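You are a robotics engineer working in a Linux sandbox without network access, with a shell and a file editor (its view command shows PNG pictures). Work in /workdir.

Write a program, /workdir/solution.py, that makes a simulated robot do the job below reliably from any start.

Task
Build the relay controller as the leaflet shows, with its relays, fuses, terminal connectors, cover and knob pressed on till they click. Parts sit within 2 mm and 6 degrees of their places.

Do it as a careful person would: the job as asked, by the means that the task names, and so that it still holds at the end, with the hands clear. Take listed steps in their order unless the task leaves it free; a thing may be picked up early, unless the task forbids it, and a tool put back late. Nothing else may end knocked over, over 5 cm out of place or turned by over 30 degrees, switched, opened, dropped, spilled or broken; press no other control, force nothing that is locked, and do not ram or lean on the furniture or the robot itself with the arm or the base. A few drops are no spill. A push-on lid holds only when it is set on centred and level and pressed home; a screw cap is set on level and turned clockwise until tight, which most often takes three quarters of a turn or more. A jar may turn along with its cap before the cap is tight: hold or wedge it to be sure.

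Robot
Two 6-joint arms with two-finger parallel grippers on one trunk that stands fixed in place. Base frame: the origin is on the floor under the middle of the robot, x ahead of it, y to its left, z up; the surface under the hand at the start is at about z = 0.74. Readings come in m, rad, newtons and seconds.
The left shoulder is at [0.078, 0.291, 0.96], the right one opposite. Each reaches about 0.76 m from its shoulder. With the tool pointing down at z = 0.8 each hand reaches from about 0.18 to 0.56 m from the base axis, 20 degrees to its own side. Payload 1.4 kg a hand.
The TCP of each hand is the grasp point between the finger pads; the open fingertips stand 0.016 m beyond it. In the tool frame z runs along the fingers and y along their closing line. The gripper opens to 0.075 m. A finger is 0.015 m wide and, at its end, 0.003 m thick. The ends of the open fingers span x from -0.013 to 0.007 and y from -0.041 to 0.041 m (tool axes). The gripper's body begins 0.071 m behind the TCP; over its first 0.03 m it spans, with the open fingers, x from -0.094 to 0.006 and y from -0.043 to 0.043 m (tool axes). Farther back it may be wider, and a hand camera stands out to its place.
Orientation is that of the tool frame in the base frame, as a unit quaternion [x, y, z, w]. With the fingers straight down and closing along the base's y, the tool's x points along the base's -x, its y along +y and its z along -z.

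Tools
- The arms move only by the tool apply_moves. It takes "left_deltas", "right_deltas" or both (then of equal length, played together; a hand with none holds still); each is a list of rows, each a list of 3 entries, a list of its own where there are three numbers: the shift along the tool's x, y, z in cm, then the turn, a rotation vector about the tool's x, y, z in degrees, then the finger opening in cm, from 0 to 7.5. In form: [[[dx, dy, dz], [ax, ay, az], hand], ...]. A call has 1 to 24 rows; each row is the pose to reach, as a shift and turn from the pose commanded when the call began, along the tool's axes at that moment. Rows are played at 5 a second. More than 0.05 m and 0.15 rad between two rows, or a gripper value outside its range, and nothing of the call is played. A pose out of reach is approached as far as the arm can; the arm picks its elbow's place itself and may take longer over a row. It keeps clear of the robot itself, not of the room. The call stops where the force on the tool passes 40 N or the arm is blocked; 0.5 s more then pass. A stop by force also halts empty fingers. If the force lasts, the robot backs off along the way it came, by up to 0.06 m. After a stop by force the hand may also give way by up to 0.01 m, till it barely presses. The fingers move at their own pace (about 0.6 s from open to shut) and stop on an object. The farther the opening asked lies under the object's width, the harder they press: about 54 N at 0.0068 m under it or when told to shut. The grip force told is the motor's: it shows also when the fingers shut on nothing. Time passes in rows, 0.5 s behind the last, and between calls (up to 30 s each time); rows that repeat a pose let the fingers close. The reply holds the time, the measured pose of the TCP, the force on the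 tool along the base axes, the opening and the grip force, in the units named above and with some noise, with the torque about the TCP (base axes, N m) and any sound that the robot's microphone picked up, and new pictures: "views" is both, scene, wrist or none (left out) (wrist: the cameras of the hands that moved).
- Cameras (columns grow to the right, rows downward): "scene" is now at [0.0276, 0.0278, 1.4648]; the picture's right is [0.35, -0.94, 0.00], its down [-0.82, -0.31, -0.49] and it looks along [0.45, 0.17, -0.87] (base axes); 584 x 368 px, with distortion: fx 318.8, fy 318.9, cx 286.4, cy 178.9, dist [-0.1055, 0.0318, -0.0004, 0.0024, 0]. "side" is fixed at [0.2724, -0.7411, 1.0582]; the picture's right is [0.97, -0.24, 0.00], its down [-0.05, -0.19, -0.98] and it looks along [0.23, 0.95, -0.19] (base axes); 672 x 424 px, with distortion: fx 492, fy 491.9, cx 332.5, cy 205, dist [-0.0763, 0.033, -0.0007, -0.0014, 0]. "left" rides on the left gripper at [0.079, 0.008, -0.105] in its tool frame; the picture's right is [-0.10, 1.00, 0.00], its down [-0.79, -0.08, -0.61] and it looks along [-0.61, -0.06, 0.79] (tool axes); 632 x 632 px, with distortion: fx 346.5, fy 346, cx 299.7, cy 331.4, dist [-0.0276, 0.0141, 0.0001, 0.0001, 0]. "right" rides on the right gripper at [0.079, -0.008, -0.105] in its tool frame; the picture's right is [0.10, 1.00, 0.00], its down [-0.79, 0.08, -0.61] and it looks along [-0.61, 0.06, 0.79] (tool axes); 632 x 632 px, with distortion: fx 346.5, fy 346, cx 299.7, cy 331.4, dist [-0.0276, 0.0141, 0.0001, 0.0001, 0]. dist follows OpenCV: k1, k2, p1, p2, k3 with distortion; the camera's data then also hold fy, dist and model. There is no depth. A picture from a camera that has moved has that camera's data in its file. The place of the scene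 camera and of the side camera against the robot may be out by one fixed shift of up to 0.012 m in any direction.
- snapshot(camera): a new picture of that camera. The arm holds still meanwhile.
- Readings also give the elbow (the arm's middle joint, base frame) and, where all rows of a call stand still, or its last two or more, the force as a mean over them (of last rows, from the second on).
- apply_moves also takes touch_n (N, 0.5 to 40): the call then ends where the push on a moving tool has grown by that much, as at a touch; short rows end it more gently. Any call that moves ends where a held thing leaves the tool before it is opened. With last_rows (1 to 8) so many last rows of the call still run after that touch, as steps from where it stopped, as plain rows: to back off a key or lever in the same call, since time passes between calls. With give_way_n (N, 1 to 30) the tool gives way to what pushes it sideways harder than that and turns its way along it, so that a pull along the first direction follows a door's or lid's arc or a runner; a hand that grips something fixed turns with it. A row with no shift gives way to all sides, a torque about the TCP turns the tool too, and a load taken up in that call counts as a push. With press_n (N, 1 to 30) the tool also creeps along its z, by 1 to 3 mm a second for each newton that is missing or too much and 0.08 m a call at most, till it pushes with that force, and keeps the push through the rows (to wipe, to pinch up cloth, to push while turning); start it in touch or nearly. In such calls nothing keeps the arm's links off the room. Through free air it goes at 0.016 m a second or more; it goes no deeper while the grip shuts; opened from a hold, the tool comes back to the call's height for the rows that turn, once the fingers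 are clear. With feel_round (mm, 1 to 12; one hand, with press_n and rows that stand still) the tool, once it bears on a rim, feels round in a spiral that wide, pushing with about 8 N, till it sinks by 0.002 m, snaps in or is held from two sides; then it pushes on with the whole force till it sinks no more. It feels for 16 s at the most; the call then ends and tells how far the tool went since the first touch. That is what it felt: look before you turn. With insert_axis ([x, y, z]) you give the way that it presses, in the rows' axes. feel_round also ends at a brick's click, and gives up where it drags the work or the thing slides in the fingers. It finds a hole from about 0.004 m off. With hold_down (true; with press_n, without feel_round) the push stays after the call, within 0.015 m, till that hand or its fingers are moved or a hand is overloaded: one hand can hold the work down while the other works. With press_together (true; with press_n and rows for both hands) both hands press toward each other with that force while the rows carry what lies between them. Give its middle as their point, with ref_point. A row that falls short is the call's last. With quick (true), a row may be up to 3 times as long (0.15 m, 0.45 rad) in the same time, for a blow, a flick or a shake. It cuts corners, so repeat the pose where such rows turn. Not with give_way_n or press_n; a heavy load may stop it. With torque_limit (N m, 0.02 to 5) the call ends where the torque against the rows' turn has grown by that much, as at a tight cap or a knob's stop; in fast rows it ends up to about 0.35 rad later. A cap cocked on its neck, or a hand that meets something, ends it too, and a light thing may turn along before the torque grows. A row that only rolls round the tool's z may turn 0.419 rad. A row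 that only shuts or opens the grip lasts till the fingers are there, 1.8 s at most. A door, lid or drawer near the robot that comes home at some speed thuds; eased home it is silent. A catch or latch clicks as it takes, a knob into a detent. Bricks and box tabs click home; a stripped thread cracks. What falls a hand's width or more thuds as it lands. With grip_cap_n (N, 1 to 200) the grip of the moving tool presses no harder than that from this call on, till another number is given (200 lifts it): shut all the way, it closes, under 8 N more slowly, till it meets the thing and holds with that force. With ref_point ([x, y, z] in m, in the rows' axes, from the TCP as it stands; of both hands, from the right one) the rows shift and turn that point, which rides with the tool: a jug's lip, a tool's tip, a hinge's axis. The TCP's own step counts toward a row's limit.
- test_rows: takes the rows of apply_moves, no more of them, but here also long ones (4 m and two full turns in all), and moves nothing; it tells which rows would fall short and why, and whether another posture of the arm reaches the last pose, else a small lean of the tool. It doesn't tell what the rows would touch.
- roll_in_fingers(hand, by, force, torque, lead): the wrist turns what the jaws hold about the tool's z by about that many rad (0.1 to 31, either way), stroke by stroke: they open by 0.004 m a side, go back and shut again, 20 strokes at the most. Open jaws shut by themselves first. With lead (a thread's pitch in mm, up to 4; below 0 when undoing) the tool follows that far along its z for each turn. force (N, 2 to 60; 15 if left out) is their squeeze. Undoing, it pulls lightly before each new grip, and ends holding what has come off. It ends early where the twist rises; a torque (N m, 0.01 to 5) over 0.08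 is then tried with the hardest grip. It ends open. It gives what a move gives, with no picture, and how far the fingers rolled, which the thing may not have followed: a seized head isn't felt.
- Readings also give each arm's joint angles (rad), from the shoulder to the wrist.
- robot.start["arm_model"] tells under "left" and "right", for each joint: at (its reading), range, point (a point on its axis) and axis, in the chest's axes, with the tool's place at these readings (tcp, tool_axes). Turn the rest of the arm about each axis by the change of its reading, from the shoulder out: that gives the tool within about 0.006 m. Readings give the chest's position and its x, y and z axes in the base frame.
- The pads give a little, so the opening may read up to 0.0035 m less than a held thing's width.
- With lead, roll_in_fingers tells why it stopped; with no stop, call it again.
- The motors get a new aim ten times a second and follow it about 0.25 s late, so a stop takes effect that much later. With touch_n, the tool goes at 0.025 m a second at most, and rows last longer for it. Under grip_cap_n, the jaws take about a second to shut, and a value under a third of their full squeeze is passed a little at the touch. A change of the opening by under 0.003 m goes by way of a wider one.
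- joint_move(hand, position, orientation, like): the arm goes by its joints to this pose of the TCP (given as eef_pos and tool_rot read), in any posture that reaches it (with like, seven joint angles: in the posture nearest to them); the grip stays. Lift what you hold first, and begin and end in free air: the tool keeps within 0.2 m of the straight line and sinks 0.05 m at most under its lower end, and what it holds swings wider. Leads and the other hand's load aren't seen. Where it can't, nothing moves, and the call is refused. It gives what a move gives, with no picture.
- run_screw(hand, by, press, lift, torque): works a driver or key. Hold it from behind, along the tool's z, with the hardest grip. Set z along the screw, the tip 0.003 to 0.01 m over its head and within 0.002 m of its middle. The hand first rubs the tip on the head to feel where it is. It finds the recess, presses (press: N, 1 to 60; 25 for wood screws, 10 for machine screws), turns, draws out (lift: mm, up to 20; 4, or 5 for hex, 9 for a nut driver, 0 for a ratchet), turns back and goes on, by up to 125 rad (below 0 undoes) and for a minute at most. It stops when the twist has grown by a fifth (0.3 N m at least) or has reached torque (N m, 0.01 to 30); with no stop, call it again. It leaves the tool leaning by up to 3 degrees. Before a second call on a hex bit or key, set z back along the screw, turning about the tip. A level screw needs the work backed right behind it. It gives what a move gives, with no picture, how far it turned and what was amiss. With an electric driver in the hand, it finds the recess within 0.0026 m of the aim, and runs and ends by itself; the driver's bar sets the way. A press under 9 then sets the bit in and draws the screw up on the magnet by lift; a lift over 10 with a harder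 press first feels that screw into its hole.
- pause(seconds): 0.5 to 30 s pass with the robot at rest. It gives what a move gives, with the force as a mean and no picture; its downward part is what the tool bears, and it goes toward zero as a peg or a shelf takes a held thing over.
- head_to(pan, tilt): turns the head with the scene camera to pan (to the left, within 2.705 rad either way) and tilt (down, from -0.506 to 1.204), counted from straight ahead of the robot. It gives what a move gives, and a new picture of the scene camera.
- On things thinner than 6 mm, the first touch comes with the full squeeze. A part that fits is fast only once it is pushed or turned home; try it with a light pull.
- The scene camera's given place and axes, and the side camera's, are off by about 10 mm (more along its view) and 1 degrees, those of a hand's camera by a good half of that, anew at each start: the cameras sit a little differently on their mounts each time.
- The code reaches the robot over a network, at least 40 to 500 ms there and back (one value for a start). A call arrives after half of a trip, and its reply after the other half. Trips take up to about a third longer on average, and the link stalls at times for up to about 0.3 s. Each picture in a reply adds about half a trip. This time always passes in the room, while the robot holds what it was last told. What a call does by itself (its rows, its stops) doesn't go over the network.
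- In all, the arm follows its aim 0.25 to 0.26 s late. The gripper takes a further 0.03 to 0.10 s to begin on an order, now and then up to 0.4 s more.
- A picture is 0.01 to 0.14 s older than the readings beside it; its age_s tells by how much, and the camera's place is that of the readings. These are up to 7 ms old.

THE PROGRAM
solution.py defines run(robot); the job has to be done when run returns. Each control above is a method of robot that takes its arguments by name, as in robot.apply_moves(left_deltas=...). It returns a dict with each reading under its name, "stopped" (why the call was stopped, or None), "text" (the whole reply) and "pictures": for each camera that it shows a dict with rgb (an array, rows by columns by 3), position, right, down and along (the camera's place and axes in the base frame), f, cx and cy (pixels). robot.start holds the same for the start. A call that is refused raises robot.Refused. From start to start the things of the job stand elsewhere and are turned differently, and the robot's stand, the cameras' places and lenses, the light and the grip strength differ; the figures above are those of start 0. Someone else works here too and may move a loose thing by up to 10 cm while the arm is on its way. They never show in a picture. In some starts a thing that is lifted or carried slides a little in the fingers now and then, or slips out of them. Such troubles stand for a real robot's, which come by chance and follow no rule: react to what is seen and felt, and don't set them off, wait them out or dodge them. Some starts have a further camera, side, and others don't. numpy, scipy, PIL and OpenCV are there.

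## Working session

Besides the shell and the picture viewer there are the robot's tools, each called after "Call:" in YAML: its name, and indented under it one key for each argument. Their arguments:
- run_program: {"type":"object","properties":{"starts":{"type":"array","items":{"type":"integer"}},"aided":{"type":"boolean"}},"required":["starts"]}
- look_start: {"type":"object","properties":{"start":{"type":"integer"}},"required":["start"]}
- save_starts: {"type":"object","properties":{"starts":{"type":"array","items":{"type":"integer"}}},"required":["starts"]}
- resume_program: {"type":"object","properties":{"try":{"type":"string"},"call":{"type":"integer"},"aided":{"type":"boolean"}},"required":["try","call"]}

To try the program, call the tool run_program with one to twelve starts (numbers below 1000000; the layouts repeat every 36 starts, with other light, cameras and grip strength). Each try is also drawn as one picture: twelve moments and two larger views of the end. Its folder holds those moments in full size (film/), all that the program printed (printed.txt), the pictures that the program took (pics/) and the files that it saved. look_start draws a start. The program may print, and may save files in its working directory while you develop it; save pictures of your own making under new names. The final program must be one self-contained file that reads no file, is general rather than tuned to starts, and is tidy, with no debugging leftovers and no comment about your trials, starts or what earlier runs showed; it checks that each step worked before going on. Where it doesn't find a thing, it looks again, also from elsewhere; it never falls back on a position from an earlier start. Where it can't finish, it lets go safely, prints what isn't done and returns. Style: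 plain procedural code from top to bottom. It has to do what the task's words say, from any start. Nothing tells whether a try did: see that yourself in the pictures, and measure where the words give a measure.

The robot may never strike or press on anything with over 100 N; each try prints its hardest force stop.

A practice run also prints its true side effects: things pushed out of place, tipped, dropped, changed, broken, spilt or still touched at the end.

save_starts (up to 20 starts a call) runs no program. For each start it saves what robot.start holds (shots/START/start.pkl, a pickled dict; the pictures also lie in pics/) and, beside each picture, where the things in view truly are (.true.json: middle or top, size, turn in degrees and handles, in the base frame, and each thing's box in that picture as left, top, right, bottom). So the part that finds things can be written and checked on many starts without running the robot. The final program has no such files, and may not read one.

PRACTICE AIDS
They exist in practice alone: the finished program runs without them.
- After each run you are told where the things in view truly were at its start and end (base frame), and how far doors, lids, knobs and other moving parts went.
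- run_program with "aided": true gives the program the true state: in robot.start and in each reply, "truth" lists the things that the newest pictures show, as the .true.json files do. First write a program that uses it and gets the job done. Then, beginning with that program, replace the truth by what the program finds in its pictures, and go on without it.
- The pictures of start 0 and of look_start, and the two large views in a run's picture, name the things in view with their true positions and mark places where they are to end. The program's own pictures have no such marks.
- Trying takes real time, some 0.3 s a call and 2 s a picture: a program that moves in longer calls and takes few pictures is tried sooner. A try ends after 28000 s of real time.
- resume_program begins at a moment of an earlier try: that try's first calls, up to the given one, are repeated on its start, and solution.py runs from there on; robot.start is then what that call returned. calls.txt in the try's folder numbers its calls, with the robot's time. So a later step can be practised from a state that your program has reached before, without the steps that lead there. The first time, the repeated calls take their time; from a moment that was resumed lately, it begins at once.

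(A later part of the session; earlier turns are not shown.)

Call:
run_program:
  starts: [108,112,115,118,127,137,139,142]
  aided: true

```text
start 108: the program ran to its end; ended at 396 s after 207 calls; force stops 0; side effects: none; picture: runs/031_start108/film.png
truly, at the start (base frame, m): grey controller housing middle [0.635, 0.064, 0.751], turned -89.0 degrees; green controller board middle [0.426, 0.338, 0.768], turned -98.0 degrees; blue plug-in relay middle [0.549, 0.192, 0.756], turned 84.0 degrees; blue plug-in relay middle [0.466, -0.038, 0.756], turned -150.0 degrees; blue plug-in relay middle [0.403, 0.007, 0.756], turned -129.0 degrees; blue plug-in relay middle [0.301, -0.06, 0.756], turned 55.0 degrees; yellow blade fuse middle [0.35, -0.044, 0.744], turned 165.0 degrees; red blade fuse middle [0.51, 0.061, 0.744], turned 147.0 degrees; green terminal connector middle [0.345, 0.139, 0.752], turned -16.0 degrees; green terminal connector middle [0.407, -0.041, 0.752], turned 36.0 degrees; green terminal connector middle [0.472, 0.156, 0.752], turned 38.0 degrees; orange terminal connector middle [0.611, -0.083, 0.752], turned -130.0 degrees; grey terminal connector middle [0.349, 0.037, 0.752], turned -105.0 degrees; grey controller cover middle [0.725, 0.279, 0.758], turned 169.0 degrees; black knob middle [0.594, 0.215, 0.748], turned 177.0 degrees; white parts tray middle [0.48, -0.2, 0.746], turned -90.0 degrees
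truly, at the end (base frame, m): grey controller housing middle [0.418, 0.557, 0.751], turned -41.0 degrees; green controller board middle [0.418, 0.557, 0.777], turned -41.0 degrees; blue plug-in relay middle [0.384, 0.586, 0.768], turned -41.0 degrees; blue plug-in relay middle [0.4, 0.573, 0.768], turned -41.0 degrees; blue plug-in relay middle [0.368, 0.6, 0.768], turned -41.0 degrees; blue plug-in relay middle [0.301, -0.06, 0.756], turned 55.0 degrees; yellow blade fuse middle [0.35, -0.044, 0.744], turned 165.0 degrees; red blade fuse middle [0.51, 0.061, 0.744], turned 147.0 degrees; green terminal connector middle [0.345, 0.139, 0.752], turned -16.0 degrees; green terminal connector middle [0.407, -0.041, 0.752], turned 36.0 degrees; green terminal connector middle [0.472, 0.156, 0.752], turned 38.0 degrees; orange terminal connector middle [0.611, -0.083, 0.752], turned -130.0 degrees; grey terminal connector middle [0.349, 0.037, 0.752], turned -105.0 degrees; grey controller cover middle [0.725, 0.279, 0.758], turned 169.0 degrees; black knob middle [0.594, 0.215, 0.748], turned 177.0 degrees
fitted: board
fitted: relay
fitted: relay
fitted: relay
stopped because the relay is not to be found; not fitted: relay, yellow fuse, red fuse, green connector, green connector, green connector, grey connector, orange connector, cover, knob
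calls 207 clock 395.7 cpu 30

start 112: the program ran to its end; ended at 1531 s after 781 calls; force stops 0; side effects: none; picture: runs/031_start112/film.png
truly, at the start (base frame, m): grey controller housing middle [0.569, 0.32, 0.751], turned -4.0 degrees; green controller board middle [0.369, 0.426, 0.768], turned -179.0 degrees; blue plug-in relay middle [0.41, 0.105, 0.756], turned -170.0 degrees; blue plug-in relay middle [0.315, -0.015, 0.756], turned -141.0 degrees; blue plug-in relay middle [0.531, 0.078, 0.747], turned -67.0 degrees; blue plug-in relay middle [0.64, 0.137, 0.756], turned 106.0 degrees; yellow blade fuse middle [0.347, -0.223, 0.744], turned 122.0 degrees; red blade fuse middle [0.612, 0.061, 0.744], turned -104.0 degrees; green terminal connector middle [0.708, -0.029, 0.752], turned -45.0 degrees; green terminal connector middle [0.601, -0.229, 0.752], turned -13.0 degrees; green terminal connector middle [0.486, 0.147, 0.752], turned 74.0 degrees; orange terminal connector middle [0.329, 0.209, 0.752], turned 128.0 degrees; grey terminal connector middle [0.318, 0.073, 0.752], turned 117.0 degrees; grey controller cover middle [0.447, 0.205, 0.758], turned -178.0 degrees; black knob middle [0.603, 0.483, 0.748], turned 6.0 degrees; white parts tray middle [0.48, -0.05, 0.746], turned -90.0 degrees
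truly, at the end (base frame, m): grey controller housing middle [0.344, 0.635, 0.751], turned 135.0 degrees; green controller board middle [0.344, 0.635, 0.777], turned 135.0 degrees; blue plug-in relay middle [0.39, 0.589, 0.768], turned 135.0 degrees; blue plug-in relay middle [0.376, 0.603, 0.768], turned 135.0 degrees; blue plug-in relay middle [0.361, 0.618, 0.768], turned 135.0 degrees; blue plug-in relay middle [0.346, 0.633, 0.768], turned 135.0 degrees; yellow blade fuse middle [0.405, 0.108, 0.744], turned 92.0 degrees; red blade fuse middle [0.612, 0.061, 0.744], turned -104.0 degrees; green terminal connector middle [0.708, -0.029, 0.752], turned -45.0 degrees; green terminal connector middle [0.601, -0.229, 0.752], turned -13.0 degrees; green terminal connector middle [0.486, 0.147, 0.752], turned 74.0 degrees; orange terminal connector middle [0.329, 0.209, 0.752], turned 128.0 degrees; grey terminal connector middle [0.318, 0.073, 0.752], turned 117.0 degrees; grey controller cover middle [0.447, 0.205, 0.758], turned -178.0 degrees; black knob middle [0.603, 0.483, 0.748], turned 6.0 degrees
fitted: board
fitted: relay
fitted: relay
fitted: relay
fitted: relay
stopped because the yellow fuse could not be fitted; not fitted: yellow fuse, red fuse, green connector, green connector, green connector, grey connector, orange connector, cover, knob
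calls 781 clock 1530.5 cpu 87

start 115: the program ran to its end; ended at 824 s after 446 calls; force stops 0; side effects: none; picture: runs/031_start115/film.png
truly, at the start (base frame, m): grey controller housing middle [0.469, 0.28, 0.751], turned -178.0 degrees; green controller board middle [0.288, 0.461, 0.768], turned -96.0 degrees; blue plug-in relay middle [0.266, 0.051, 0.747], turned 76.0 degrees; blue plug-in relay middle [0.594, 0.196, 0.756], turned 14.0 degrees; blue plug-in relay middle [0.382, 0.165, 0.756], turned 44.0 degrees; blue plug-in relay middle [0.546, -0.132, 0.756], turned -47.0 degrees; yellow blade fuse middle [0.302, 0.252, 0.744], turned -112.0 degrees; red blade fuse middle [0.526, 0.121, 0.744], turned -165.0 degrees; green terminal connector middle [0.595, 0.058, 0.752], turned 11.0 degrees; green terminal connector middle [0.234, -0.05, 0.752], turned -66.0 degrees; green terminal connector middle [0.46, -0.218, 0.752], turned 17.0 degrees; orange terminal connector middle [0.374, 0.095, 0.747], turned -98.0 degrees; grey terminal connector middle [0.289, 0.172, 0.752], turned -143.0 degrees; grey controller cover middle [0.52, 0.606, 0.758], turned -19.0 degrees; black knob middle [0.6, 0.424, 0.748], turned 97.0 degrees; white parts tray middle [0.38, -0.05, 0.746], turned -90.0 degrees
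truly, at the end (base frame, m): grey controller housing middle [0.424, 0.327, 0.751], turned 81.0 degrees; green controller board middle [0.342, 0.363, 0.78], turned -17.0 degrees; blue plug-in relay middle [0.28, 0.382, 0.761], turned -17.0 degrees; blue plug-in relay middle [0.32, 0.37, 0.767], turned -17.0 degrees; blue plug-in relay middle [0.3, 0.376, 0.764], turned -17.0 degrees; blue plug-in relay middle [0.34, 0.364, 0.77], turned -17.0 degrees; yellow blade fuse middle [0.362, 0.358, 0.773], turned 163.0 degrees; red blade fuse middle [0.378, 0.355, 0.779], turned 164.0 degrees; green terminal connector middle [0.595, 0.058, 0.752], turned 11.0 degrees; green terminal connector middle [0.234, -0.05, 0.752], turned -66.0 degrees; green terminal connector middle [0.46, -0.218, 0.752], turned 17.0 degrees; orange terminal connector middle [0.374, 0.095, 0.747], turned -98.0 degrees; grey terminal connector middle [0.289, 0.172, 0.752], turned -143.0 degrees; grey controller cover middle [0.494, 0.553, 0.758], turned -12.0 degrees; black knob middle [0.6, 0.424, 0.748], turned 97.0 degrees
fitted: board
fitted: relay
fitted: relay
fitted: relay
fitted: relay
fitted: yellow fuse
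stopped because the red fuse does not go home; not fitted: red fuse, green connector, green connector, green connector, grey connector, orange connector, cover, knob
calls 446 clock 823.5 cpu 50

start 118: the program ran to its end; ended at 570 s after 290 calls; force stops 0; side effects: none; picture: runs/031_start118/film.png
truly, at the start (base frame, m): grey controller housing middle [0.389, 0.173, 0.751], turned 66.0 degrees; green controller board middle [0.273, 0.383, 0.768], turned 77.0 degrees; blue plug-in relay middle [0.588, -0.05, 0.756], turned 111.0 degrees; blue plug-in relay middle [0.236, -0.186, 0.756], turned -109.0 degrees; blue plug-in relay middle [0.338, -0.238, 0.756], turned -140.0 degrees; blue plug-in relay middle [0.583, 0.0, 0.756], turned -24.0 degrees; yellow blade fuse middle [0.504, -0.226, 0.744], turned 128.0 degrees; red blade fuse middle [0.482, 0.008, 0.749], turned -174.0 degrees; green terminal connector middle [0.553, 0.217, 0.752], turned -39.0 degrees; green terminal connector middle [0.256, -0.128, 0.752], turned -61.0 degrees; green terminal connector middle [0.308, 0.039, 0.752], turned 97.0 degrees; orange terminal connector middle [0.253, -0.031, 0.752], turned -142.0 degrees; grey terminal connector middle [0.249, 0.106, 0.752], turned -55.0 degrees; grey controller cover middle [0.374, 0.573, 0.758], turned -10.0 degrees; black knob middle [0.432, 0.319, 0.748], turned 90.0 degrees; white parts tray middle [0.38, -0.1, 0.746], turned -90.0 degrees
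truly, at the end (base frame, m): grey controller housing middle [0.39, 0.173, 0.751], turned 66.0 degrees; green controller board middle [0.39, 0.173, 0.777], turned 66.0 degrees; blue plug-in relay middle [0.588, -0.05, 0.756], turned 111.0 degrees; blue plug-in relay middle [0.363, 0.113, 0.768], turned 66.0 degrees; blue plug-in relay middle [0.372, 0.132, 0.768], turned 66.0 degrees; blue plug-in relay middle [0.378, 0.155, 0.774], turned 66.0 degrees; yellow blade fuse middle [0.504, -0.226, 0.744], turned 128.0 degrees; red blade fuse middle [0.482, 0.008, 0.749], turned -174.0 degrees; green terminal connector middle [0.553, 0.217, 0.752], turned -39.0 degrees; green terminal connector middle [0.256, -0.128, 0.752], turned -61.0 degrees; green terminal connector middle [0.308, 0.039, 0.752], turned 97.0 degrees; orange terminal connector middle [0.253, -0.031, 0.752], turned -142.0 degrees; grey terminal connector middle [0.249, 0.106, 0.752], turned -55.0 degrees; grey controller cover middle [0.374, 0.573, 0.758], turned -10.0 degrees; black knob middle [0.302, 0.23, 0.748], turned 3.0 degrees
fitted: board
fitted: relay
fitted: relay
stopped because the relay does not go home; not fitted: relay, relay, yellow fuse, red fuse, green connector, green connector, green connector, grey connector, orange connector, cover, knob
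calls 290 clock 570.0 cpu 38

start 127: the program ran to its end; ended at 20 s after 8 calls; force stops 0; side effects: none; picture: runs/031_start127/film.png
truly, at the start (base frame, m): grey controller housing middle [0.57, 0.17, 0.751], turned -90.0 degrees; green controller board middle [0.53, 0.505, 0.768], turned -91.0 degrees; blue plug-in relay middle [0.624, -0.23, 0.756], turned 153.0 degrees; blue plug-in relay middle [0.359, -0.004, 0.756], turned -178.0 degrees; blue plug-in relay middle [0.685, 0.125, 0.756], turned 58.0 degrees; blue plug-in relay middle [0.666, 0.077, 0.756], turned 103.0 degrees; yellow blade fuse middle [0.405, 0.248, 0.744], turned -46.0 degrees; red blade fuse middle [0.38, 0.08, 0.744], turned -132.0 degrees; green terminal connector middle [0.487, 0.236, 0.752], turned -79.0 degrees; green terminal connector middle [0.488, -0.247, 0.752], turned -63.0 degrees; green terminal connector middle [0.706, 0.028, 0.752], turned -70.0 degrees; orange terminal connector middle [0.691, -0.123, 0.752], turned 147.0 degrees; grey terminal connector middle [0.448, 0.081, 0.752], turned -144.0 degrees; grey controller cover middle [0.694, 0.367, 0.758], turned 73.0 degrees; black knob middle [0.462, 0.176, 0.748], turned 141.0 degrees; white parts tray middle [0.53, -0.1, 0.746], turned -90.0 degrees
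truly, at the end (base frame, m): grey controller housing middle [0.57, 0.17, 0.751], turned -90.0 degrees; green controller board middle [0.53, 0.505, 0.768], turned -91.0 degrees; blue plug-in relay middle [0.624, -0.23, 0.756], turned 153.0 degrees; blue plug-in relay middle [0.359, -0.004, 0.756], turned -178.0 degrees; blue plug-in relay middle [0.685, 0.125, 0.756], turned 58.0 degrees; blue plug-in relay middle [0.666, 0.077, 0.756], turned 103.0 degrees; yellow blade fuse middle [0.405, 0.248, 0.744], turned -46.0 degrees; red blade fuse middle [0.38, 0.08, 0.744], turned -132.0 degrees; green terminal connector middle [0.487, 0.236, 0.752], turned -79.0 degrees; green terminal connector middle [0.488, -0.247, 0.752], turned -63.0 degrees; green terminal connector middle [0.706, 0.028, 0.752], turned -70.0 degrees; orange terminal connector middle [0.691, -0.123, 0.752], turned 147.0 degrees; grey terminal connector middle [0.448, 0.081, 0.752], turned -144.0 degrees; grey controller cover middle [0.694, 0.367, 0.758], turned 73.0 degrees; black knob middle [0.462, 0.176, 0.748], turned 141.0 degrees
stopped because the hand's camera does not make out the large parts; not fitted: board, relay, relay, relay, relay, yellow fuse, red fuse, green connector, green connector, green connector, grey connector, orange connector, cover, knob
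calls 8 clock 19.9 cpu 5

start 137: the program ran to its end; ended at 955 s after 479 calls; force stops 1, the hardest at 40 N; side effects: unit tray on the floor; picture: runs/031_start137/film.png
truly, at the start (base frame, m): grey controller housing middle [0.441, 0.105, 0.751], turned -98.0 degrees; green controller board middle [0.356, 0.436, 0.768], turned -114.0 degrees; blue plug-in relay middle [0.541, 0.091, 0.756], turned -71.0 degrees; blue plug-in relay middle [0.583, 0.01, 0.756], turned -66.0 degrees; blue plug-in relay middle [0.288, -0.216, 0.756], turned 25.0 degrees; blue plug-in relay middle [0.273, -0.271, 0.756], turned -94.0 degrees; yellow blade fuse middle [0.443, -0.098, 0.761], turned 180.0 degrees; red blade fuse middle [0.541, -0.052, 0.744], turned -142.0 degrees; green terminal connector middle [0.335, 0.166, 0.752], turned 138.0 degrees; green terminal connector middle [0.294, -0.065, 0.752], turned 71.0 degrees; green terminal connector middle [0.536, 0.027, 0.752], turned -161.0 degrees; orange terminal connector middle [0.263, -0.105, 0.752], turned -164.0 degrees; grey terminal connector middle [0.611, -0.306, 0.752], turned 173.0 degrees; grey controller cover middle [0.492, 0.367, 0.758], turned -93.0 degrees; black knob middle [0.594, 0.356, 0.748], turned -36.0 degrees; white parts tray middle [0.43, -0.2, 0.746], turned -90.0 degrees
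truly, at the end (base frame, m): grey controller housing middle [0.39, 0.074, 0.751], turned 54.0 degrees; green controller board middle [0.39, 0.074, 0.777], turned 54.0 degrees; blue plug-in relay middle [0.351, 0.021, 0.768], turned 53.0 degrees; blue plug-in relay middle [0.376, 0.055, 0.768], turned 54.0 degrees; blue plug-in relay middle [0.363, 0.038, 0.768], turned 54.0 degrees; blue plug-in relay middle [0.388, 0.072, 0.768], turned 53.0 degrees; yellow blade fuse middle [-0.061, 0.297, 0.053], turned -82.0 degrees; red blade fuse middle [0.541, -0.052, 0.744], turned -142.0 degrees; green terminal connector middle [0.335, 0.166, 0.752], turned 138.0 degrees; green terminal connector middle [0.284, 0.008, 0.747], turned -125.0 degrees; green terminal connector middle [0.536, 0.027, 0.752], turned -161.0 degrees; orange terminal connector middle [0.156, -0.104, 0.053], turned -54.0 degrees; grey terminal connector middle [0.611, -0.306, 0.752], turned 173.0 degrees; grey controller cover middle [0.492, 0.367, 0.758], turned -93.0 degrees; black knob middle [0.594, 0.356, 0.748], turned -36.0 degrees
fitted: board
fitted: relay
fitted: relay
fitted: relay
fitted: relay
stopped because the yellow fuse is not to be found; not fitted: yellow fuse, red fuse, green connector, green connector, green connector, grey connector, orange connector, cover, knob
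calls 479 clock 955.2 cpu 64

start 139: the program ran to its end; ended at 897 s after 454 calls; force stops 0; side effects: unit board is still touched; picture: runs/031_start139/film.png
truly, at the start (base frame, m): grey controller housing middle [0.412, 0.237, 0.751], turned -88.0 degrees; green controller board middle [0.27, 0.464, 0.768], turned -66.0 degrees; blue plug-in relay middle [0.525, 0.157, 0.756], turned 15.0 degrees; blue plug-in relay middle [0.303, 0.108, 0.756], turned 61.0 degrees; blue plug-in relay middle [0.504, -0.089, 0.756], turned -90.0 degrees; blue plug-in relay middle [0.545, 0.016, 0.756], turned 111.0 degrees; yellow blade fuse middle [0.286, 0.319, 0.744], turned 29.0 degrees; red blade fuse middle [0.473, -0.039, 0.749], turned 163.0 degrees; green terminal connector middle [0.298, 0.224, 0.752], turned -19.0 degrees; green terminal connector middle [0.222, -0.046, 0.752], turned -139.0 degrees; green terminal connector middle [0.223, 0.115, 0.752], turned 75.0 degrees; orange terminal connector middle [0.389, -0.174, 0.747], turned 100.0 degrees; grey terminal connector middle [0.495, 0.059, 0.752], turned -140.0 degrees; grey controller cover middle [0.522, 0.53, 0.758], turned -127.0 degrees; black knob middle [0.544, 0.327, 0.748], turned -93.0 degrees; white parts tray middle [0.368, -0.034, 0.746], turned -95.0 degrees
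truly, at the end (base frame, m): grey controller housing middle [0.406, 0.251, 0.751], turned 84.0 degrees; green controller board middle [0.075, 0.527, 1.006], turned 79.0 degrees; blue plug-in relay middle [0.067, 0.483, 0.994], turned 79.0 degrees; blue plug-in relay middle [0.064, 0.463, 0.993], turned 79.0 degrees; blue plug-in relay middle [0.075, 0.524, 0.996], turned 79.0 degrees; blue plug-in relay middle [0.071, 0.504, 0.995], turned 79.0 degrees; yellow blade fuse middle [0.08, 0.547, 0.996], turned -101.0 degrees; red blade fuse middle [0.473, -0.039, 0.749], turned 163.0 degrees; green terminal connector middle [0.298, 0.224, 0.752], turned -20.0 degrees; green terminal connector middle [0.222, -0.046, 0.752], turned -139.0 degrees; green terminal connector middle [0.223, 0.115, 0.752], turned 75.0 degrees; orange terminal connector middle [0.389, -0.174, 0.747], turned 100.0 degrees; grey terminal connector middle [0.495, 0.059, 0.752], turned -140.0 degrees; grey controller cover middle [0.522, 0.53, 0.758], turned -127.0 degrees; black knob middle [0.544, 0.327, 0.748], turned -93.0 degrees
fitted: board
fitted: relay
fitted: relay
fitted: relay
fitted: relay
fitted: yellow fuse
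stopped because the red fuse is not to be found; not fitted: red fuse, green connector, green connector, green connector, grey connector, orange connector, cover, knob
calls 454 clock 896.5 cpu 80

start 142: the program ran to its end; ended at 815 s after 409 calls; force stops 0; side effects: none; picture: runs/031_start142/film.png
truly, at the start (base frame, m): grey controller housing middle [0.558, 0.103, 0.751], turned 142.0 degrees; green controller board middle [0.455, 0.342, 0.768], turned 29.0 degrees; blue plug-in relay middle [0.418, -0.015, 0.756], turned 82.0 degrees; blue plug-in relay middle [0.281, -0.148, 0.756], turned -148.0 degrees; blue plug-in relay middle [0.659, -0.181, 0.756], turned -21.0 degrees; blue plug-in relay middle [0.5, -0.022, 0.756], turned -68.0 degrees; yellow blade fuse middle [0.379, 0.125, 0.744], turned -71.0 degrees; red blade fuse middle [0.554, -0.302, 0.744], turned -42.0 degrees; green terminal connector middle [0.574, -0.026, 0.752], turned 173.0 degrees; green terminal connector middle [0.64, -0.069, 0.752], turned 163.0 degrees; green terminal connector middle [0.462, -0.276, 0.747], turned 38.0 degrees; orange terminal connector middle [0.325, 0.105, 0.752], turned -72.0 degrees; grey terminal connector middle [0.386, 0.069, 0.752], turned 1.0 degrees; grey controller cover middle [0.283, 0.22, 0.758], turned 107.0 degrees; black knob middle [0.403, 0.185, 0.748], turned 9.0 degrees; white parts tray middle [0.43, -0.15, 0.746], turned -90.0 degrees
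truly, at the end (base frame, m): grey controller housing middle [0.365, 0.505, 0.751], turned 126.0 degrees; green controller board middle [0.363, 0.504, 0.784], turned 125.0 degrees; blue plug-in relay middle [0.399, 0.448, 0.774], turned 125.0 degrees; blue plug-in relay middle [0.387, 0.465, 0.775], turned 125.0 degrees; blue plug-in relay middle [0.363, 0.5, 0.775], turned 125.0 degrees; blue plug-in relay middle [0.375, 0.482, 0.775], turned 124.0 degrees; yellow blade fuse middle [0.35, 0.519, 0.773], turned -55.0 degrees; red blade fuse middle [0.554, -0.302, 0.744], turned -42.0 degrees; green terminal connector middle [0.574, -0.026, 0.752], turned 173.0 degrees; green terminal connector middle [0.64, -0.069, 0.752], turned 163.0 degrees; green terminal connector middle [0.462, -0.276, 0.747], turned 38.0 degrees; orange terminal connector middle [0.325, 0.105, 0.752], turned -72.0 degrees; grey terminal connector middle [0.386, 0.069, 0.752], turned 1.0 degrees; grey controller cover middle [0.283, 0.22, 0.758], turned 107.0 degrees; black knob middle [0.403, 0.185, 0.748], turned 9.0 degrees
fitted: board
fitted: relay
fitted: relay
fitted: relay
fitted: relay
fitted: yellow fuse
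stopped because row 1 steps farther than a row can; nothing moved; not fitted: red fuse, green connector, green connector, green connector, grey connector, orange connector, cover, knob
], gap)
  File "/workdir/dev/main.py", line 602, in play
    return drive(hand, inverse(hand, np.array(path)), gap, **options)
  File "/workdir/dev/main.py", line 591, in drive
    link["reply"] = listen(link["robot"].apply_moves(**{hand + "_deltas": rows}, **options))
                           ~~~~~~~~~~~~~~~~~~~~~~~~~^^^^^^^^^^^^^^^^^^^^^^^^^^^^^^^^^^^^^^^
  File "/workdir/dev/wrap.py", line 40, in call
    try: r=f(**kw)
           ~^^^^^^
    return self._answer()
           ~~~~~~~~~~~~^^
Refused: row 1 steps farther than a row can; nothing moved

calls 409 clock 813.5 cpu 49
```

```bash
cd /workdir; ls -l --time-style=full-iso runs/031_start*/log.txt | awk '{print $7,$9}'; for s in 108 112 115; do echo == $s; python tools/lg.py 031_start$s | cut -c1-1500; done
```

```text
00:08:41.930985975 runs/031_start108/log.txt
00:34:45.619498403 runs/031_start112/log.txt
00:17:43.997291166 runs/031_start115/log.txt
00:12:23.172541899 runs/031_start118/log.txt
00:02:01.377651241 runs/031_start127/log.txt
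00:19:47.727010310 runs/031_start137/log.txt
00:20:12.377677972 runs/031_start139/log.txt
00:17:46.141054089 runs/031_start142/log.txt
== 108

#37 72s place_housing: [l10 c101] TAK39 .80 PUT47 .81
#57 113s mount board: [l34 c37] TAK59 .89 APP67 .73 .80 ENG72 .74(3.1,-1.7,-0°,z13.2) .81(0.1,-0.0,0°,z1.8) PRE80 .80(0.1,0.1,0°,z1.2) .84 lift=0.06
#87 163s mount relay: ig.58 iy.88 ir.98 ig.83 [l29 c34] TAK89 .89 APP97 .88 .83 .86 ENG103 .85(1.9,-0.1,0°,z4.8) .83(0.9,-0.1,0°,z2.6) PRE111 HEARD: SNAP [-0.6 -0.4 16.7] .85 lift=-1.32
#117 218s mount relay: ir.57 ik.81 [l29 c37] TAK120 .89 APP128 .75 .85 .86 ENG133 .83(2.3,-0.4,-0°,z3.6) PRE138 HEARD: SNAP [1.1 1.1 16.8] .86 lift=-0.80
#144 267s mount relay: ir.97 [r14 c70 via 343,82,740 y30] TAK146 .94 PUT156 .77 ir.89 ig.84 [l29 c41] TAK169 .89 APP177 .86 .85 .86 ENG183 .86(1.8,-0.0,-0°,z4.9) .85(1.6,-0.1,-0°,z2.6) PRE191 HEARD: SNAP [-0.3 0.3 16.1] .87 lift=-0.89
#197 376s mount relay:
#207 396s withdraw: END cpu 30
== 112

#27 65s place_housing: [l33 c38] TAK29 .78 PUT37 STOPPED: STOPPED IN ROW 10 (LEFT HAND): THE HELD THING LEFT THE TOOL; THE COMMANDED POSE I LOST LEFT -> NONE@38 ✗38 [l33 c38] TAK40 .80 PUT48 .73
#59 130s mount board: [l34 c35] TAK61 .81 APP69 .66 .72 ENG75 .80(0.3,0.3,-0°,z9.7) .74(0.1,0.3,-0°,z1.0) PRE83 .62(-0.0,0.3,-0°,z0.9) .75 lift=0.57
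#90 184s mount relay: ir.98 ig.84 [l29 c34] TAK92 .89 APP100 .90 .85 .86 ENG106 .86(-0.6,0.1,-0°,z4.8) .87(-1.0,0.1,-0°,z2.4) PRE114 HEARD: SNAP [0.5 0.4 15.9] .86 lift=-1.49
#120 240s mount relay: ir.98 [l29 c36] TAK122 .86 APP130 .80 .85 .84 ENG137 .83(-1.7,-1.4,-0°,z6.9) .84(0.2,0.4,-0°,z4.0) .85(0.1,0.2,-0°,z3.9) .84(0.5,0.3,-0°,z3.9) .85(-0.2,0.2,0°,z3.9) .84(0.1,0.2,-0°,z3.8) .85(-0.3,0.2,0°,z3.8) PRE165 .85(-0.3,0.2,0°,z3.8) ✗169 .84(0.1,0.1,-0°,z3.8) PRE173 .84(0.2,0.1,-0°,z3.8) ✗177 .84(-0.7,0.1,0°,z3.7) PRE181 .84(-0.7,0.1,-0°,z3.7) ✗185 .83(-0.1,0.1,-0°,z3.9) ✗189 APP190 .75 .87 .85 ENG196 .84(0.6,-1.4,-0°,z4.3) .83(0.4,0.1,-0°,z4.2) .83(0.2,0.0,-0°,z4.0) .83(0.9,0.0,-0°,z3.5) PRE212 HEARD: SNAP [2.  1. 16.8] .84 lift=-0.02
#218 410s mount relay: ir.84 [l32 c154 via 527,324,747 y-30 rest2] TAK221 .86 PUT229 .22 ir.89 [l29 c83 via 331,442,740 y-60] TAK239 .84 PUT247 .74 ir.98 [l29 c36] TAK257 .95 APP265 .71 .81 .83 ENG271 .81(-0.0,-0.4,-0°,z4.1) .80(0.0,-0.2,-0°,z4.0) .79(-0.0,-0.1,-0°,z3.9) .78(0.3,-0.0,-0°,z3.8) .80(0.2,0.1,0°,z3.9) .80(0.3,0.0,0°,z3.9) .80(0.1,-0.0,1°,z3.9) .80(0.2,-0.1,-0°,z3.9) .80(-0.6,-0.0,-0°,z3.8) .80(-0.5,-0.2,-0°,z3.9) ✗311 APP312 .72 .83 .83 ENG318 .80(-0.0,0.3,-0°,z4.1) .81(0.0,-0.7,-0°,z3.9) .80(-0.0,-0.3,-0°,z4.0) .80(0.3,-0.1,-0°,z3.9) .81(-0.0,-0.0,-0°,z3.9) .80(0.3,-0.1,-0°,z3.8) .80(-0.6,0.1,0°,z3.9) .80(-0.3,0.2,-0°,z3.8) .80(-0.6,0.3,0°,z3.9) .79(-0.2,0.2,0°,z3.8) ✗358 SET_ASIDE_LOAD LEFT@359 PUT359 .85 ✗367 ir.97 io.67 [l29 c35] TAK371 .95 APP379 .82 .84 .83 ENG384 .81(-0.7,-1.2,-0°,z4.4) .78(0.2,0.6,0°,z4.1) .80(-0.1,-0.4,0°,z4.0) .80(0.1,-0.3,-0°,z4.1) .80(-0.2,-0.1,0°,z4.0) .79(0.2,0.0,0°,z4.1) .79(-0.8,0.2,0°,z4.0) .73(1.8,-0.1,0°,z3.0) PRE416 HEARD: SNAP [-0.3 0.2 17. ] .73 lift=0.06
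#422 780s mount relay: ir.92 ir.78 [l14 c83 via 391,322,740 y30] TAK425 .82 PUT433 .67 ir.99 [l29 c35] TAK443 .95 APP451 .71 .72 .77 ENG457 .78(0.1,-2.6,-0°,z4.1) .77(-0.0,0.7,-0°,z3.8) PRE465 .77(-0.0,0.7,-0°,z3.7) ✗469 .75(0.0,-0.3,0°,z3.7) PRE473 .78(0.1,-0.1,-0°,z3.7) ✗477 .76(0.8,0.3,-0°,z3.7) PRE481 HEARD: SNAP [0.5 1.1 21.6] .75 lift=-0.01
#488 909s mount yellow fuse: ✗490 iy.89 [l29 c57] TAK493 .25 ✗499 iy.91 [l29 c57] TAK503 .31 ✗509 iy.95 [l29 c57] TAK513 .27 ✗519 iy.95 [l29 c57] TAK523 .23 ✗529 iy.93 [l29 c57] TAK533 .26 ✗539 iy.93 [l29 c57] TAK543 .76 APP553 .69 .79 .75 ENG560 .75(-2.9,-1.2,-0°,z6.4) .72(-2.9,-0.5,-0°,z3.5) PRE568 .76(-2.8,-0.5,0°,z2.8) ✗572 .73(-2.8,-0.5,0°,z3.0) PRE576 .74(-2.8,-0.5,0°,z2.9) ✗580 .74(-2.8,-0.5,-0°,z3.1) PRE584 .77(-2.8,-0.5,0°,z3.0) ✗588 .74(-2.8,-0.5,-0°,z3.1) PRE592 .76(-2.8,-0.5,0°,z3.0) ✗596 .74(-2.8,-0.5,-0°,z3.1) PRE600 .77(-2.8,-0.5,0°,z3.1) ✗604 .76(-2.8,-0.5,-0°,z3.2) PRE608 .77(-2.8,-0.5,0°,z3.0) ✗612 .76(-2.8,-0.5,0°,z3.2) PRE616 .78(-2.8,-0.5,1°,z3.1) ✗620 .76(-2.8,-0.5,-0°,z3.2) PRE624 .77(-2.8,-0.5,0°,z3.1) ✗628 .76(-2.7,-0.5,0°,z3.2) PRE632 .76(-2.7,-0.5,0°,z3.1) ✗636 ✗636 APP637 .69 .78 .75 ENG643 .79(-2.8,-0.8,-0°,z6.5) .76(-2.8,-0.6,-0°,z3.8) PRE651 .80(-2.8,-0.6,0°,z3.5) ✗655 .81(-2.7,-0.5,0°,z3.7) PRE659 .79(-2.7,-0.5,0°,z3.6) ✗663 .78(-2.7,-0.4,0°,z4.0) PRE667 .78(-2.7,-0.5,0°,z3.9) ✗671 .78(-2.7,-0.4,0°,z3.9) PRE675 .78(-2.7,-0.4,0°,z3.8) ✗679 .78(-2.7,-0.4,0°,z3.9) PRE683 .78(-2.7,-0.4,0°,z3.9) ✗687 .79(-2.7,-0.5,0°,z4.0) PRE691 .78(-2.7,-0.5,0°,z3.8) ✗695 .78(-2.6,-0.4,0°,z4.0) PRE699 .78(-2.6,-0.4,0°,z3.8) ✗703 .77(-2.6,-0.4,-0°,z4.0) PRE707 .79(-2.6,-0.4,0°,z3.8) ✗711 .77(-2.6,-0.4,0°,z3.9) PRE715 .77(-2.6,-0.4,0°,z4.0) ✗719 ✗719 SET_ASIDE_LOAD LEFT@720 PUT720 .55 ✗729 iy.89 iy.14 [l29 c118 via 403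,87,744 y-90 rest2] TAK733 .87 PUT741 .63 iy.72 
#779 1523s withdraw: END cpu 87
== 115

#38 75s place_housing: [l33 c34] TAK40 .81 PUT48 .80
#58 115s mount board: [l34 c35] TAK60 .83 APP68 STOPPED: STOPPED IN ROW 10 (LEFT HAND): THE HELD THING LEFT THE TOOL; THE COMMANDED POSE I LOST LEFT -> NONE@69 ✗69 ✗69 [l34 c35] TAK73 .79 APP81 .79 .75 ENG87 .78(-1.0,-0.0,-0°,z12.8) .78(-0.3,0.3,-0°,z0.2) PRE95 .77(-0.3,0.3,-0°,z0.1) .85 lift=0.76
#102 191s mount relay: ir.93 [l29 c116 via 290,586,747 y180 rest1] TAK104 .93 PUT112 .90 ir.87 [l29 c81 via 271,526,740 y-30] TAK122 .86 PUT130 .73 ir.92 [l29 c34] TAK141 .95 APP149 .78 .89 .83 ENG154 .82(-1.4,2.0,-0°,z4.3) .81(-0.5,-0.5,-0°,z4.3) .81(-0.4,-0.4,-0°,z4.3) .84(0.5,0.1,-0°,z3.4) PRE170 HEARD: SNAP [-0.8 0.1 15.6] .84 lift=-0.79
#176 330s mount relay: ir.98 io.69 [l29 c36] TAK178 .89 APP186 .80 .86 .83 ENG191 .81(-0.8,-0.3,-0°,z4.3) .81(-0.4,-0.3,-0°,z4.3) .82(-0.2,-0.2,-0°,z4.3) .81(0.1,-0.1,-0°,z4.2) .81(0.0,-0.0,0°,z4.2) .81(0.2,-0.0,0°,z4.2) .82(-0.5,0.5,0°,z4.2) .81(1.3,0.1,-0°,z3.0) PRE223 HEARD: SNAP [0.4 -0.3 17.6] .82 lift=-0.61
#229 415s mount relay: ir.87 [l29 c85 via 271,586,740 y0] TAK231 .46 PUT239 .76 ir.97 [l29 c35] TAK249 .95 APP257 .81 .80 .80 ENG262 .78(-0.9,-1.5,-0°,z4.3) .77(-0.6,-0.7,-0°,z4.1) .76(-0.5,-0.2,-0°,z4.1) .77(0.3,0.2,-0°,z4.0) .76(-0.5,0.5,-0°,z4.1) .74(1.2,0.1,-0°,z3.1) PRE286 HEARD: SNAP [1.1 -0.2 16.9] .76 lift=-0.40
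#292 526s mount relay: ir.93 [r29 c73 via 319,94,740 y-30] TAK295 .93 PUT303 .55 ir.79 ig.48 [l29 c35] TAK315 .95 APP323 .76 .78 .80 ENG329 .78(-0.9,-0.7,0°,z4.2) .79(-0.6,-0.4,-0°,z4.0) .78(-0.3,0.1,-0°,z4.1) .77(1.3,0.0,-0°,z3.0) PRE345 HEARD: SNAP [1.6 0.5 16.1] .74 lift=-0.25
#351 641s mount yellow fuse: iy.94 [l29 c56] TAK353 .77 APP361 .68 .75 .74 ENG367 .67(-1.6,-1.0,-0°,z7.3) .67(0.8,0.1,-0°,z4.6) PRE375 HEARD: SNAP [1.6 -0.5 22.5] .69 lift=6.70
#382 698s mount red fuse: ir.96 [l29 c90 via 407,679,744 y-150 rest1] TAK384 .89 PUT392 .64 ir.97 [l29 c51] TAK402 .93 APP410 .73 .83 .79 ENG415 .73(-3.3,0.1,-1°,z6.8) .72(0.5,0.1,0°,z3.6) PRE423 .72(0.4,0.2,0°,z1.6) .76 lift=4.81 PUSH_HOME LEFT@431 .15 .08 lift=None
#444 816s withdraw: END cpu 50
```

```bash
cd /workdir; for s in 118 137 139 142; do echo == $s; python tools/lg.py 031_start$s | cut -c1-1300 | grep -v '^  '; done; python tools/lg.py 031_start127 5 9 -v | cut -c1-150
```

```text
== 118

#40 82s place_housing: CLEAR_AWAY <KNOB (437.7,309.3,740.0 Y0.0)>@42 ik.74 [l22 c33] TAK44 .68 PUT52 .50
#62 124s mount board: LEFT HAND OUT OF REACH, APPROACHED AS FAR AS THE ARM CAN: "ROW 6 (ROW 6: THE ARM WOULD MEE [l34 c35] TAK65 .74 APP73 .72 .71 ENG78 .71(-0.2,0.2,0°,z9.8) .74(0.1,0.3,0°,z1.0) PRE86 .70(0.2,0.2,-0°,z0.5) .78 lift=0.54
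#93 176s mount relay: ir.97 ig.71 [r14 c72 via 247,190,740 y-120] TAK95 .79 PUT105 .74 ir.98 ik.06 [l29 c34] TAK117 .89 APP125 .74 .80 .74 ENG132 .74(-1.5,0.3,-1°,z4.4) .73(-1.1,0.3,-0°,z2.2) PRE140 HEARD: SNAP [-1. -0.8 15.1] .75 lift=-1.22
#146 289s mount relay: ir.98 ✗150 ir.89 [r14 c70 via 247,34,740 y-60] TAK152 .95 PUT160 .60 ir.87 ig.52 ig.93 io.59 [l29 c37] TAK172 .95 APP180 .66 .76 .73 ENG186 .69(-6.7,-2.3,-1°,z23.4) .70(-2.9,-3.6,1°,z21.9) .69(6.9,3.5,0°,z2.9) PRE198 .70(6.9,3.0,-0°,z2.9) ✗202 .69(7.1,2.3,0°,z2.8) PRE206 .69(7.2,1.5,0°,z2.9) ✗210 .71(6.3,1.0,0°,z2.7) PRE214 HEARD: SNAP [-1.7 -0.1 29.9] .69 lift=-0.00
#221 432s mount relay: ir.99 ir.86 [l29 c83 via 367,430,740 y90] TAK225 .63 PUT236 .50 ir.92 [l29 c35] TAK247 .95 APP255 .53 .74 .70 ENG261 .71(-4.0,-2.9,-0°,z23.5) .69(-3.2,-3.7,-0°,z22.9) .65(5.5,1.0,0°,z2.4) PRE273 .67(5.4,0.8,-0°,z2.1) ✗277 .69(4.8,0.5,-0°,z1.8) PRE281 .70(4.8,0.1,-0°,z1.7) .68 lift=None
#289 565s withdraw: END cpu 38
== 137

#41 91s place_housing: [l33 c33] TAK43 .80 PUT51 .77
#62 136s mount board: [l34 c35] TAK64 .78 APP72 .67 .73 ENG78 .73(-1.9,1.0,-0°,z13.9) .77(0.1,0.3,-0°,z1.9) PRE86 .77(-0.1,0.2,-0°,z0.8) .62 lift=0.54
#93 191s mount relay: ir.96 ig.89 [l14 c72 via 343,574,740 y-60] TAK95 .86 PUT103 .72 ir.98 [l29 c33] TAK113 .92 APP121 .70 .80 .77 ENG128 .78(0.0,-0.7,-0°,z5.0) .78(-0.3,2.9,0°,z2.9) PRE136 .77(-0.1,2.7,0°,z2.9) ✗140 .77(-0.0,-0.7,-0°,z2.5) PRE144 .77(0.1,-0.7,-0°,z2.5) ✗148 .77(-0.0,-0.7,0°,z2.5) PRE152 .75(0.1,-0.7,-0°,z2.5) ✗156 .77(0.5,-0.7,-0°,z2.4) PRE160 .75(0.5,-0.8,-0°,z2.4) ✗164 .77(0.0,-0.6,-0°,z2.4) PRE168 .75(0.0,-0.7,-0°,z2.4) ✗172 .76(0.4,-0.7,-0°,z2.3) PRE176 .77(0.4,-0.8,-0°,z2.4) ✗180 .76(-0.5,0.2,0°,z2.4) PRE184 .75(-0.5,0.2,0°,z2.4) ✗188 .77(0.4,-0.2,-0°,z2.3) PRE192 .76(0.4,-0.3,-1°,z2.4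) ✗196 .77(0.1,0.5,0°,z2.3) PRE200 .75(0.1,0.3,0°,z2.3) ✗204 ✗204 APP205 .71 .77 .75 ENG211 .76(-1.7,0.1,-0°,z3.2) PRE216 HEARD: SNAP [-0.4 -0.2 13.5] .78 lift=-0.98
#222 410s mount relay: ir.81 ir.94 ✗226 ir.91 [r14 c71 via 451,-26,740 y60] TAK230 .90 ✗236 ir.55 ir.91 [r14 c71 via 451,-26,740 y60] TAK240 .85 PUT250 .89 ig.13 ir.67 ir.93 iy.08 [l29 c37] TAK263 .85 APP271 .76 .81 .77 ENG276 .78(-0.2,-1.4,-0°,z3.9) .77(0.2,0.6,-0°,z3.7) PRE284 .76(0.4,0.6,-0°,z3.8) ✗288 .77(0.4,-0.7,0°,z3.8) PRE292 .78(0.6,-0.7,0°,z3.9) ✗296 .76(1.5,0.2,0°,z2.9) PRE300 HEARD: SNAP [0.1 0.4 14.3] .78 lift=-0.40
#306 592s mount relay: ir.84 [r14 c83 via 343,274,740 y-30] TAK308 .66 PUT319 .64 ir.89 [l29 c35] TAK331 .95 APP339 .76 .77 .74 ENG344 .73(-5.1,-1.7,-1°,z23.6) .73(-4.2,-2.5,0°,z23.6) .71(3.9,4.4,1°,z3.9) .72(3.8,3.3,0°,z4.0) .76(3.3,1.9,0°,z4.0) HEARD: SNAP [-1.  1.8 14.8] .73 lift=-0.42
#371 721s mount relay: ir.98 [r14 c69 via 283,118,740 y30] TAK374 .94 PUT382 .76 ir.93 ig.70 [l29 c35] TAK394 .89 APP402 .72 .84 .82 ENG407 .82(-0.1,0.3,-0°,z3.8) PRE412 .82(0.1,0.4,-0°,z3.7) ✗416 .80(0.1,0.3,-0°,z3.6) PRE419 .80(0.2,0.3,-0°,z3.6) ✗423 .80(0.2,0.3,0°,z3.6) PRE427 .80(0.4,0.2,-0°,z3.6) ✗431 .80(0.6,-0.0,-0°,z3.5) PRE435 HEARD: SNAP [0. -0.5 15.4] .78 lift=-0.28
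#441 855s mount yellow fuse: iy.84 ✗444 iy.72 [r29 c69 via 283,118,740 y150] TAK448 .43 PUT458 HEARD: THUD [-0.2 -1.2 -3.3] .41 STOPPED: STOPPED IN ROW 1 (RIGHT HAND): THE FORCE ON THE TOOL PASSED ITS LIMIT AT 40 N (TH HEARD: THUD, THUD [1.2 0.1 -1.3] ✗470
#479 955s withdraw: END cpu 64
== 139

#42 88s place_housing: [l33 c33] TAK44 .77 PUT52 STOPPED: STOPPED IN ROW 24 (LEFT HAND): THE HELD THING LEFT THE TOOL; THE COMMANDED POSE I LOST LEFT -> NONE@53 ✗53 [l33 c33] TAK55 .74 PUT63 .82
#73 155s mount board: [l34 c35] TAK75 .82 APP83 .68 .78 ENG88 .59(-1.7,0.3,-0°,z11.4) .70(-1.1,0.0,0°,z10.8) .50(5.6,0.4,0°,z7.2) .44(None) ✗104 APP105 .67 .68 ENG110 .74(-0.3,1.5,-0°,z8.7) .84(-0.3,0.3,-0°,z0.4) PRE118 .85(-0.3,0.3,-0°,z0.5) .80 lift=0.44
#125 246s mount relay: ir.50 ig.88 [l29 c33] TAK127 .95 APP135 .55 .82 .81 ENG141 .87(-1.2,-0.1,0°,z4.4) .87(-1.0,-0.1,-0°,z2.1) PRE149 HEARD: SNAP [1.2 0.1 15.8] .85 lift=-1.57
#155 299s mount relay: ir.91 [l29 c83 via 331,478,740 y-30] TAK157 .52 PUT165 .74 ir.97 [l29 c35] TAK175 .93 APP183 .63 .79 .79 ENG188 .79(-1.0,-0.3,-0°,z4.1) .81(-0.1,0.0,-0°,z4.1) .81(-0.1,-0.0,-0°,z4.0) .80(0.2,0.1,-1°,z3.8) PRE204 HEARD: SNAP [1.8 -0.2 15.9] .79 lift=-0.61
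#210 403s mount relay: ig.56 ir.84 [l14 c85 via 331,478,740 y60] TAK212 .71 PUT220 .76 ir.97 [l29 c35] TAK231 .95 APP239 .60 .78 .75 ENG244 .74(-1.0,-2.0,-0°,z3.8) .73(-0.8,-1.5,-0°,z3.8) PRE252 .74(-0.6,-1.3,-0°,z3.9) ✗256 .73(-0.4,-0.7,-0°,z3.7) PRE260 .73(-0.3,-0.5,-0°,z3.6) ✗264 .71(1.5,0.1,-0°,z2.3) PRE268 HEARD: SNAP [-0.7 -1. 16.4] .72 lift=-0.40
#274 519s mount relay: ir.98 ir.37 [r29 c72 via 295,130,740 y-30] TAK277 .95 PUT285 .56 ir.94 [l29 c35] TAK297 .95 APP305 .61 .77 .77 ENG310 .76(-0.5,-0.4,-0°,z3.4) PRE315 .73(-0.5,-0.4,-0°,z3.1) ✗319 .71(-0.5,-0.2,-0°,z3.1) PRE322 .72(-0.5,-0.2,-0°,z3.1) ✗326 .73(-0.3,-0.0,-0°,z3.1) PRE330 .74(-0.3,0.1,0°,z3.1) ✗334 .73(0.0,0.2,-0°,z3.0) PRE338 .75(0.2,0.4,-0°,z3.1) ✗342 .76(0.0,0.4,0°,z3.1) PRE346 .75(0.1,0.5,0°,z3.1) ✗350 .74(0.5,0.3,-0°,z3.0) PRE354 HEARD: SNAP [0.5 -0.2 21.1] .74 lift=-0.40
#361 683s mount yellow fuse: iy.87 [l29 c86 via 407,660,744 y-30 rest2] TAK363 .77 PUT371 .64 iy.83 [l29 c51] TAK381 .84 APP389 .63 .73 .70 ENG396 .65(-1.3,-1.9,-0°,z6.4) .66(0.4,-0.2,-0°,z3.9) PRE404 .64(0.4,-0.0,0°,z0.2) .68 lift=0.81 PUSH_HOME LEFT@412 HEARD: SNAP [1.3 -0.1 12.3] .14 STOPPED: STOPPED IN ROW 10 (LEFT HAND): THE HELD THING LEFT THE TOOL; THE COMMANDED POSE I .13 lift=None
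#422 800s mount red fuse: iy.08 ig.19 ig.10 ir.14 ✗424 iy.15 ig.21 ir.14 ✗426 iy.11 ir.13 ik.27 ir.17 ✗428 ir.20 ir.12 ik.15 ik.21 ik.25 ir.17 ✗430 ig.09 ik.22 ik.17 ir.17 ✗432 iy.08 ir.15 ig.12 ik.15 ir.17 ir.17 ✗434 LEFT HAND OUT OF REACH, APPROACHED AS FAR AS THE ARM CAN: "ROW 1 (ROW 1: THE ARM WOULD MEE LEFT HAND OUT OF REACH, APPROACHED AS FAR AS THE ARM CAN: "ROW 1 (ROW 1: THE ARM WOULD MEE LEFT HAND OUT OF REACH, APPROACHED AS FAR AS THE ARM CAN: "ROW 1 (ROW 1: THE ARM WOULD MEE LEFT HAND OUT OF REACH, APPROACHED AS FAR AS THE ARM CAN: "ROW 1 (ROW 1: THE ARM WOULD MEE LEFT HAND OUT OF REACH, APPROACHED AS FAR AS THE ARM CAN: "ROW 1 (ROW 1: THE ARM WOULD MEE iy.08 ir.26 ir.13 ig.11 ik.16 ir.22 ir.17 ✗441 LEFT HAND OUT OF REACH, APPROACHED AS FAR AS THE ARM CAN: "ROW 1 (ROW 1: THE ARM WOULD MEE LEFT HAND OUT OF REACH, APPROACHED AS FAR AS THE ARM CAN: "ROW 1 (ROW 1: THE ARM WOULD MEE ✗447 iy.22 ig.20 ig.16 ik.10 ir.11 ir.17 ir.25 ✗452
#452 885s withdraw: END cpu 80
== 142

#40 88s place_housing: [l33 c41] TAK42 .77 PUT50 .66
#60 133s mount board: [l34 c35] TAK62 .77 APP70 .65 .80 ENG75 .91(0.7,0.8,-0°,z7.5) .84(0.4,0.3,-0°,z0.7) PRE83 .84(0.4,0.3,-0°,z0.3) .90 lift=0.16
#90 187s mount relay: ir.96 ir.86 [l29 c35] TAK93 .95 APP101 .84 .88 .85 ENG106 .88(0.9,0.5,-0°,z3.5) PRE111 .87(0.9,0.6,-1°,z3.4) ✗115 .87(0.5,0.1,0°,z3.3) PRE118 .87(0.5,0.2,-0°,z3.3) ✗122 .86(0.3,0.1,0°,z3.2) PRE126 .86(0.3,0.1,0°,z3.2) ✗130 .87(-0.8,0.1,0°,z2.0) PRE134 HEARD: SNAP [0.3 0. 16.5] .88 lift=-1.84
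#140 280s mount relay: ir.60 [l29 c38] TAK142 .90 APP150 .73 .77 .80 ENG157 .83(-0.8,-2.4,-0°,z5.1) .82(-0.4,0.6,-0°,z4.0) .81(-0.3,0.4,-0°,z3.9) .81(-0.0,0.5,0°,z3.9) .81(-0.6,0.6,0°,z3.8) .82(1.4,-0.1,0°,z2.8) PRE181 HEARD: SNAP [-1.5 0. 15.5] .80 lift=0.26
#187 369s mount relay: ir.81 ig.77 [r14 c75 via 307,22,740 y0] TAK190 .84 PUT201 .75 ir.99 [l29 c35] TAK213 .96 APP221 .70 .80 .72 ENG226 .72(-0.4,-0.6,-0°,z4.3) .74(1.4,0.1,-0°,z2.9) PRE234 HEARD: SNAP [-0.2 -0.3 16.5] .79 lift=0.38
#240 488s mount relay: ir.93 [r29 c86 via 451,22,740 y60] TAK243 .45 PUT251 .83 ig.42 ir.94 [l29 c36] TAK263 .95 APP271 .71 .80 .78 ENG277 .80(-0.4,-1.5,-0°,z4.5) .79(-0.4,-1.1,-0°,z4.5) .78(-0.3,0.6,-0°,z4.5) .78(0.0,0.7,-0°,z4.4) .79(-0.2,0.7,-0°,z4.3) .81(0.1,0.5,-0°,z4.2) .82(-0.4,0.3,0°,z4.1) .81(0.1,0.3,-0°,z4.0) .81(-0.8,0.3,0°,z4.0) .82(-0.6,-0.1,0°,z4.0) ✗317 APP318 .70 .77 .80 ENG324 .79(-0.3,-2.9,-0°,z4.6) .79(-0.5,0.6,-0°,z4.4) .81(-0.4,0.5,-0°,z4.3) .76(1.4,-0.1,0°,z3.2) PRE340 HEARD: SNAP [0.1 -0.5 15.4] .77 lift=0.31
#346 688s mount yellow fuse: iy.87 ik.72 io.75 [l29 c86 via 535,436,744 y-90 rest1] TAK349 .77 PUT357 .59 iy.95 [l29 c51] TAK367 .75 APP375 .68 .77 .78 ENG381 .74(-1.7,-0.2,0°,z7.4) .70(0.4,-0.1,0°,z5.1) PRE389 .68(0.4,0.2,0°,z0.9) .74 lift=0.85 PUSH_HOME LEFT@397 HEARD: SNAP [-0.2 0.5 12. ] .12 STOPPED: STOPPED IN ROW 10 (LEFT HAND): THE HELD THING LEFT THE TOOL; THE COMMANDED POSE I .23 lift=None
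#407 814s mount red fuse: REFUSED APPLY_MOVES ROW 1 STEPS FARTHER THAN@408
#408 814s withdraw: REFUSED APPLY_MOVES ROW 1 STEPS FARTHER THAN@409 Traceback (most recent call last):
Refused: row 1 steps farther than a row can; nothing moved
 END cpu 49
5 best_fit view5 tray 0.99 (523.8,-103.7,730.1 y90.3 t0.1)
5 best_fit view5 board 0.62 (527.4,502.2,718.4 y-90.2 t1.1)
5 best_fit view5 cover 0.97 (677.7,356.8,731.3 y72.2 t2.8)
5 best_fit view5 housing 0.62 (565.4,165.0,722.5 y90.2 t0.9)
7 best_fit view7 cover 0.92 (696.4,367.5,746.2 y71.8 t0.8)
7 solve_calibration  -> [0.7 1.2 1.7 1.3 0.1] [1.2 1.3 1.7] left [0.  0.3 0.3 0.2 0.5 0.5] [0.4 2.8 4.  0.1 0.1 0.5] right [-0.  0. -0. -0. -0.  0.] [
7 withdraw
8 = None
8 END cpu 5
```

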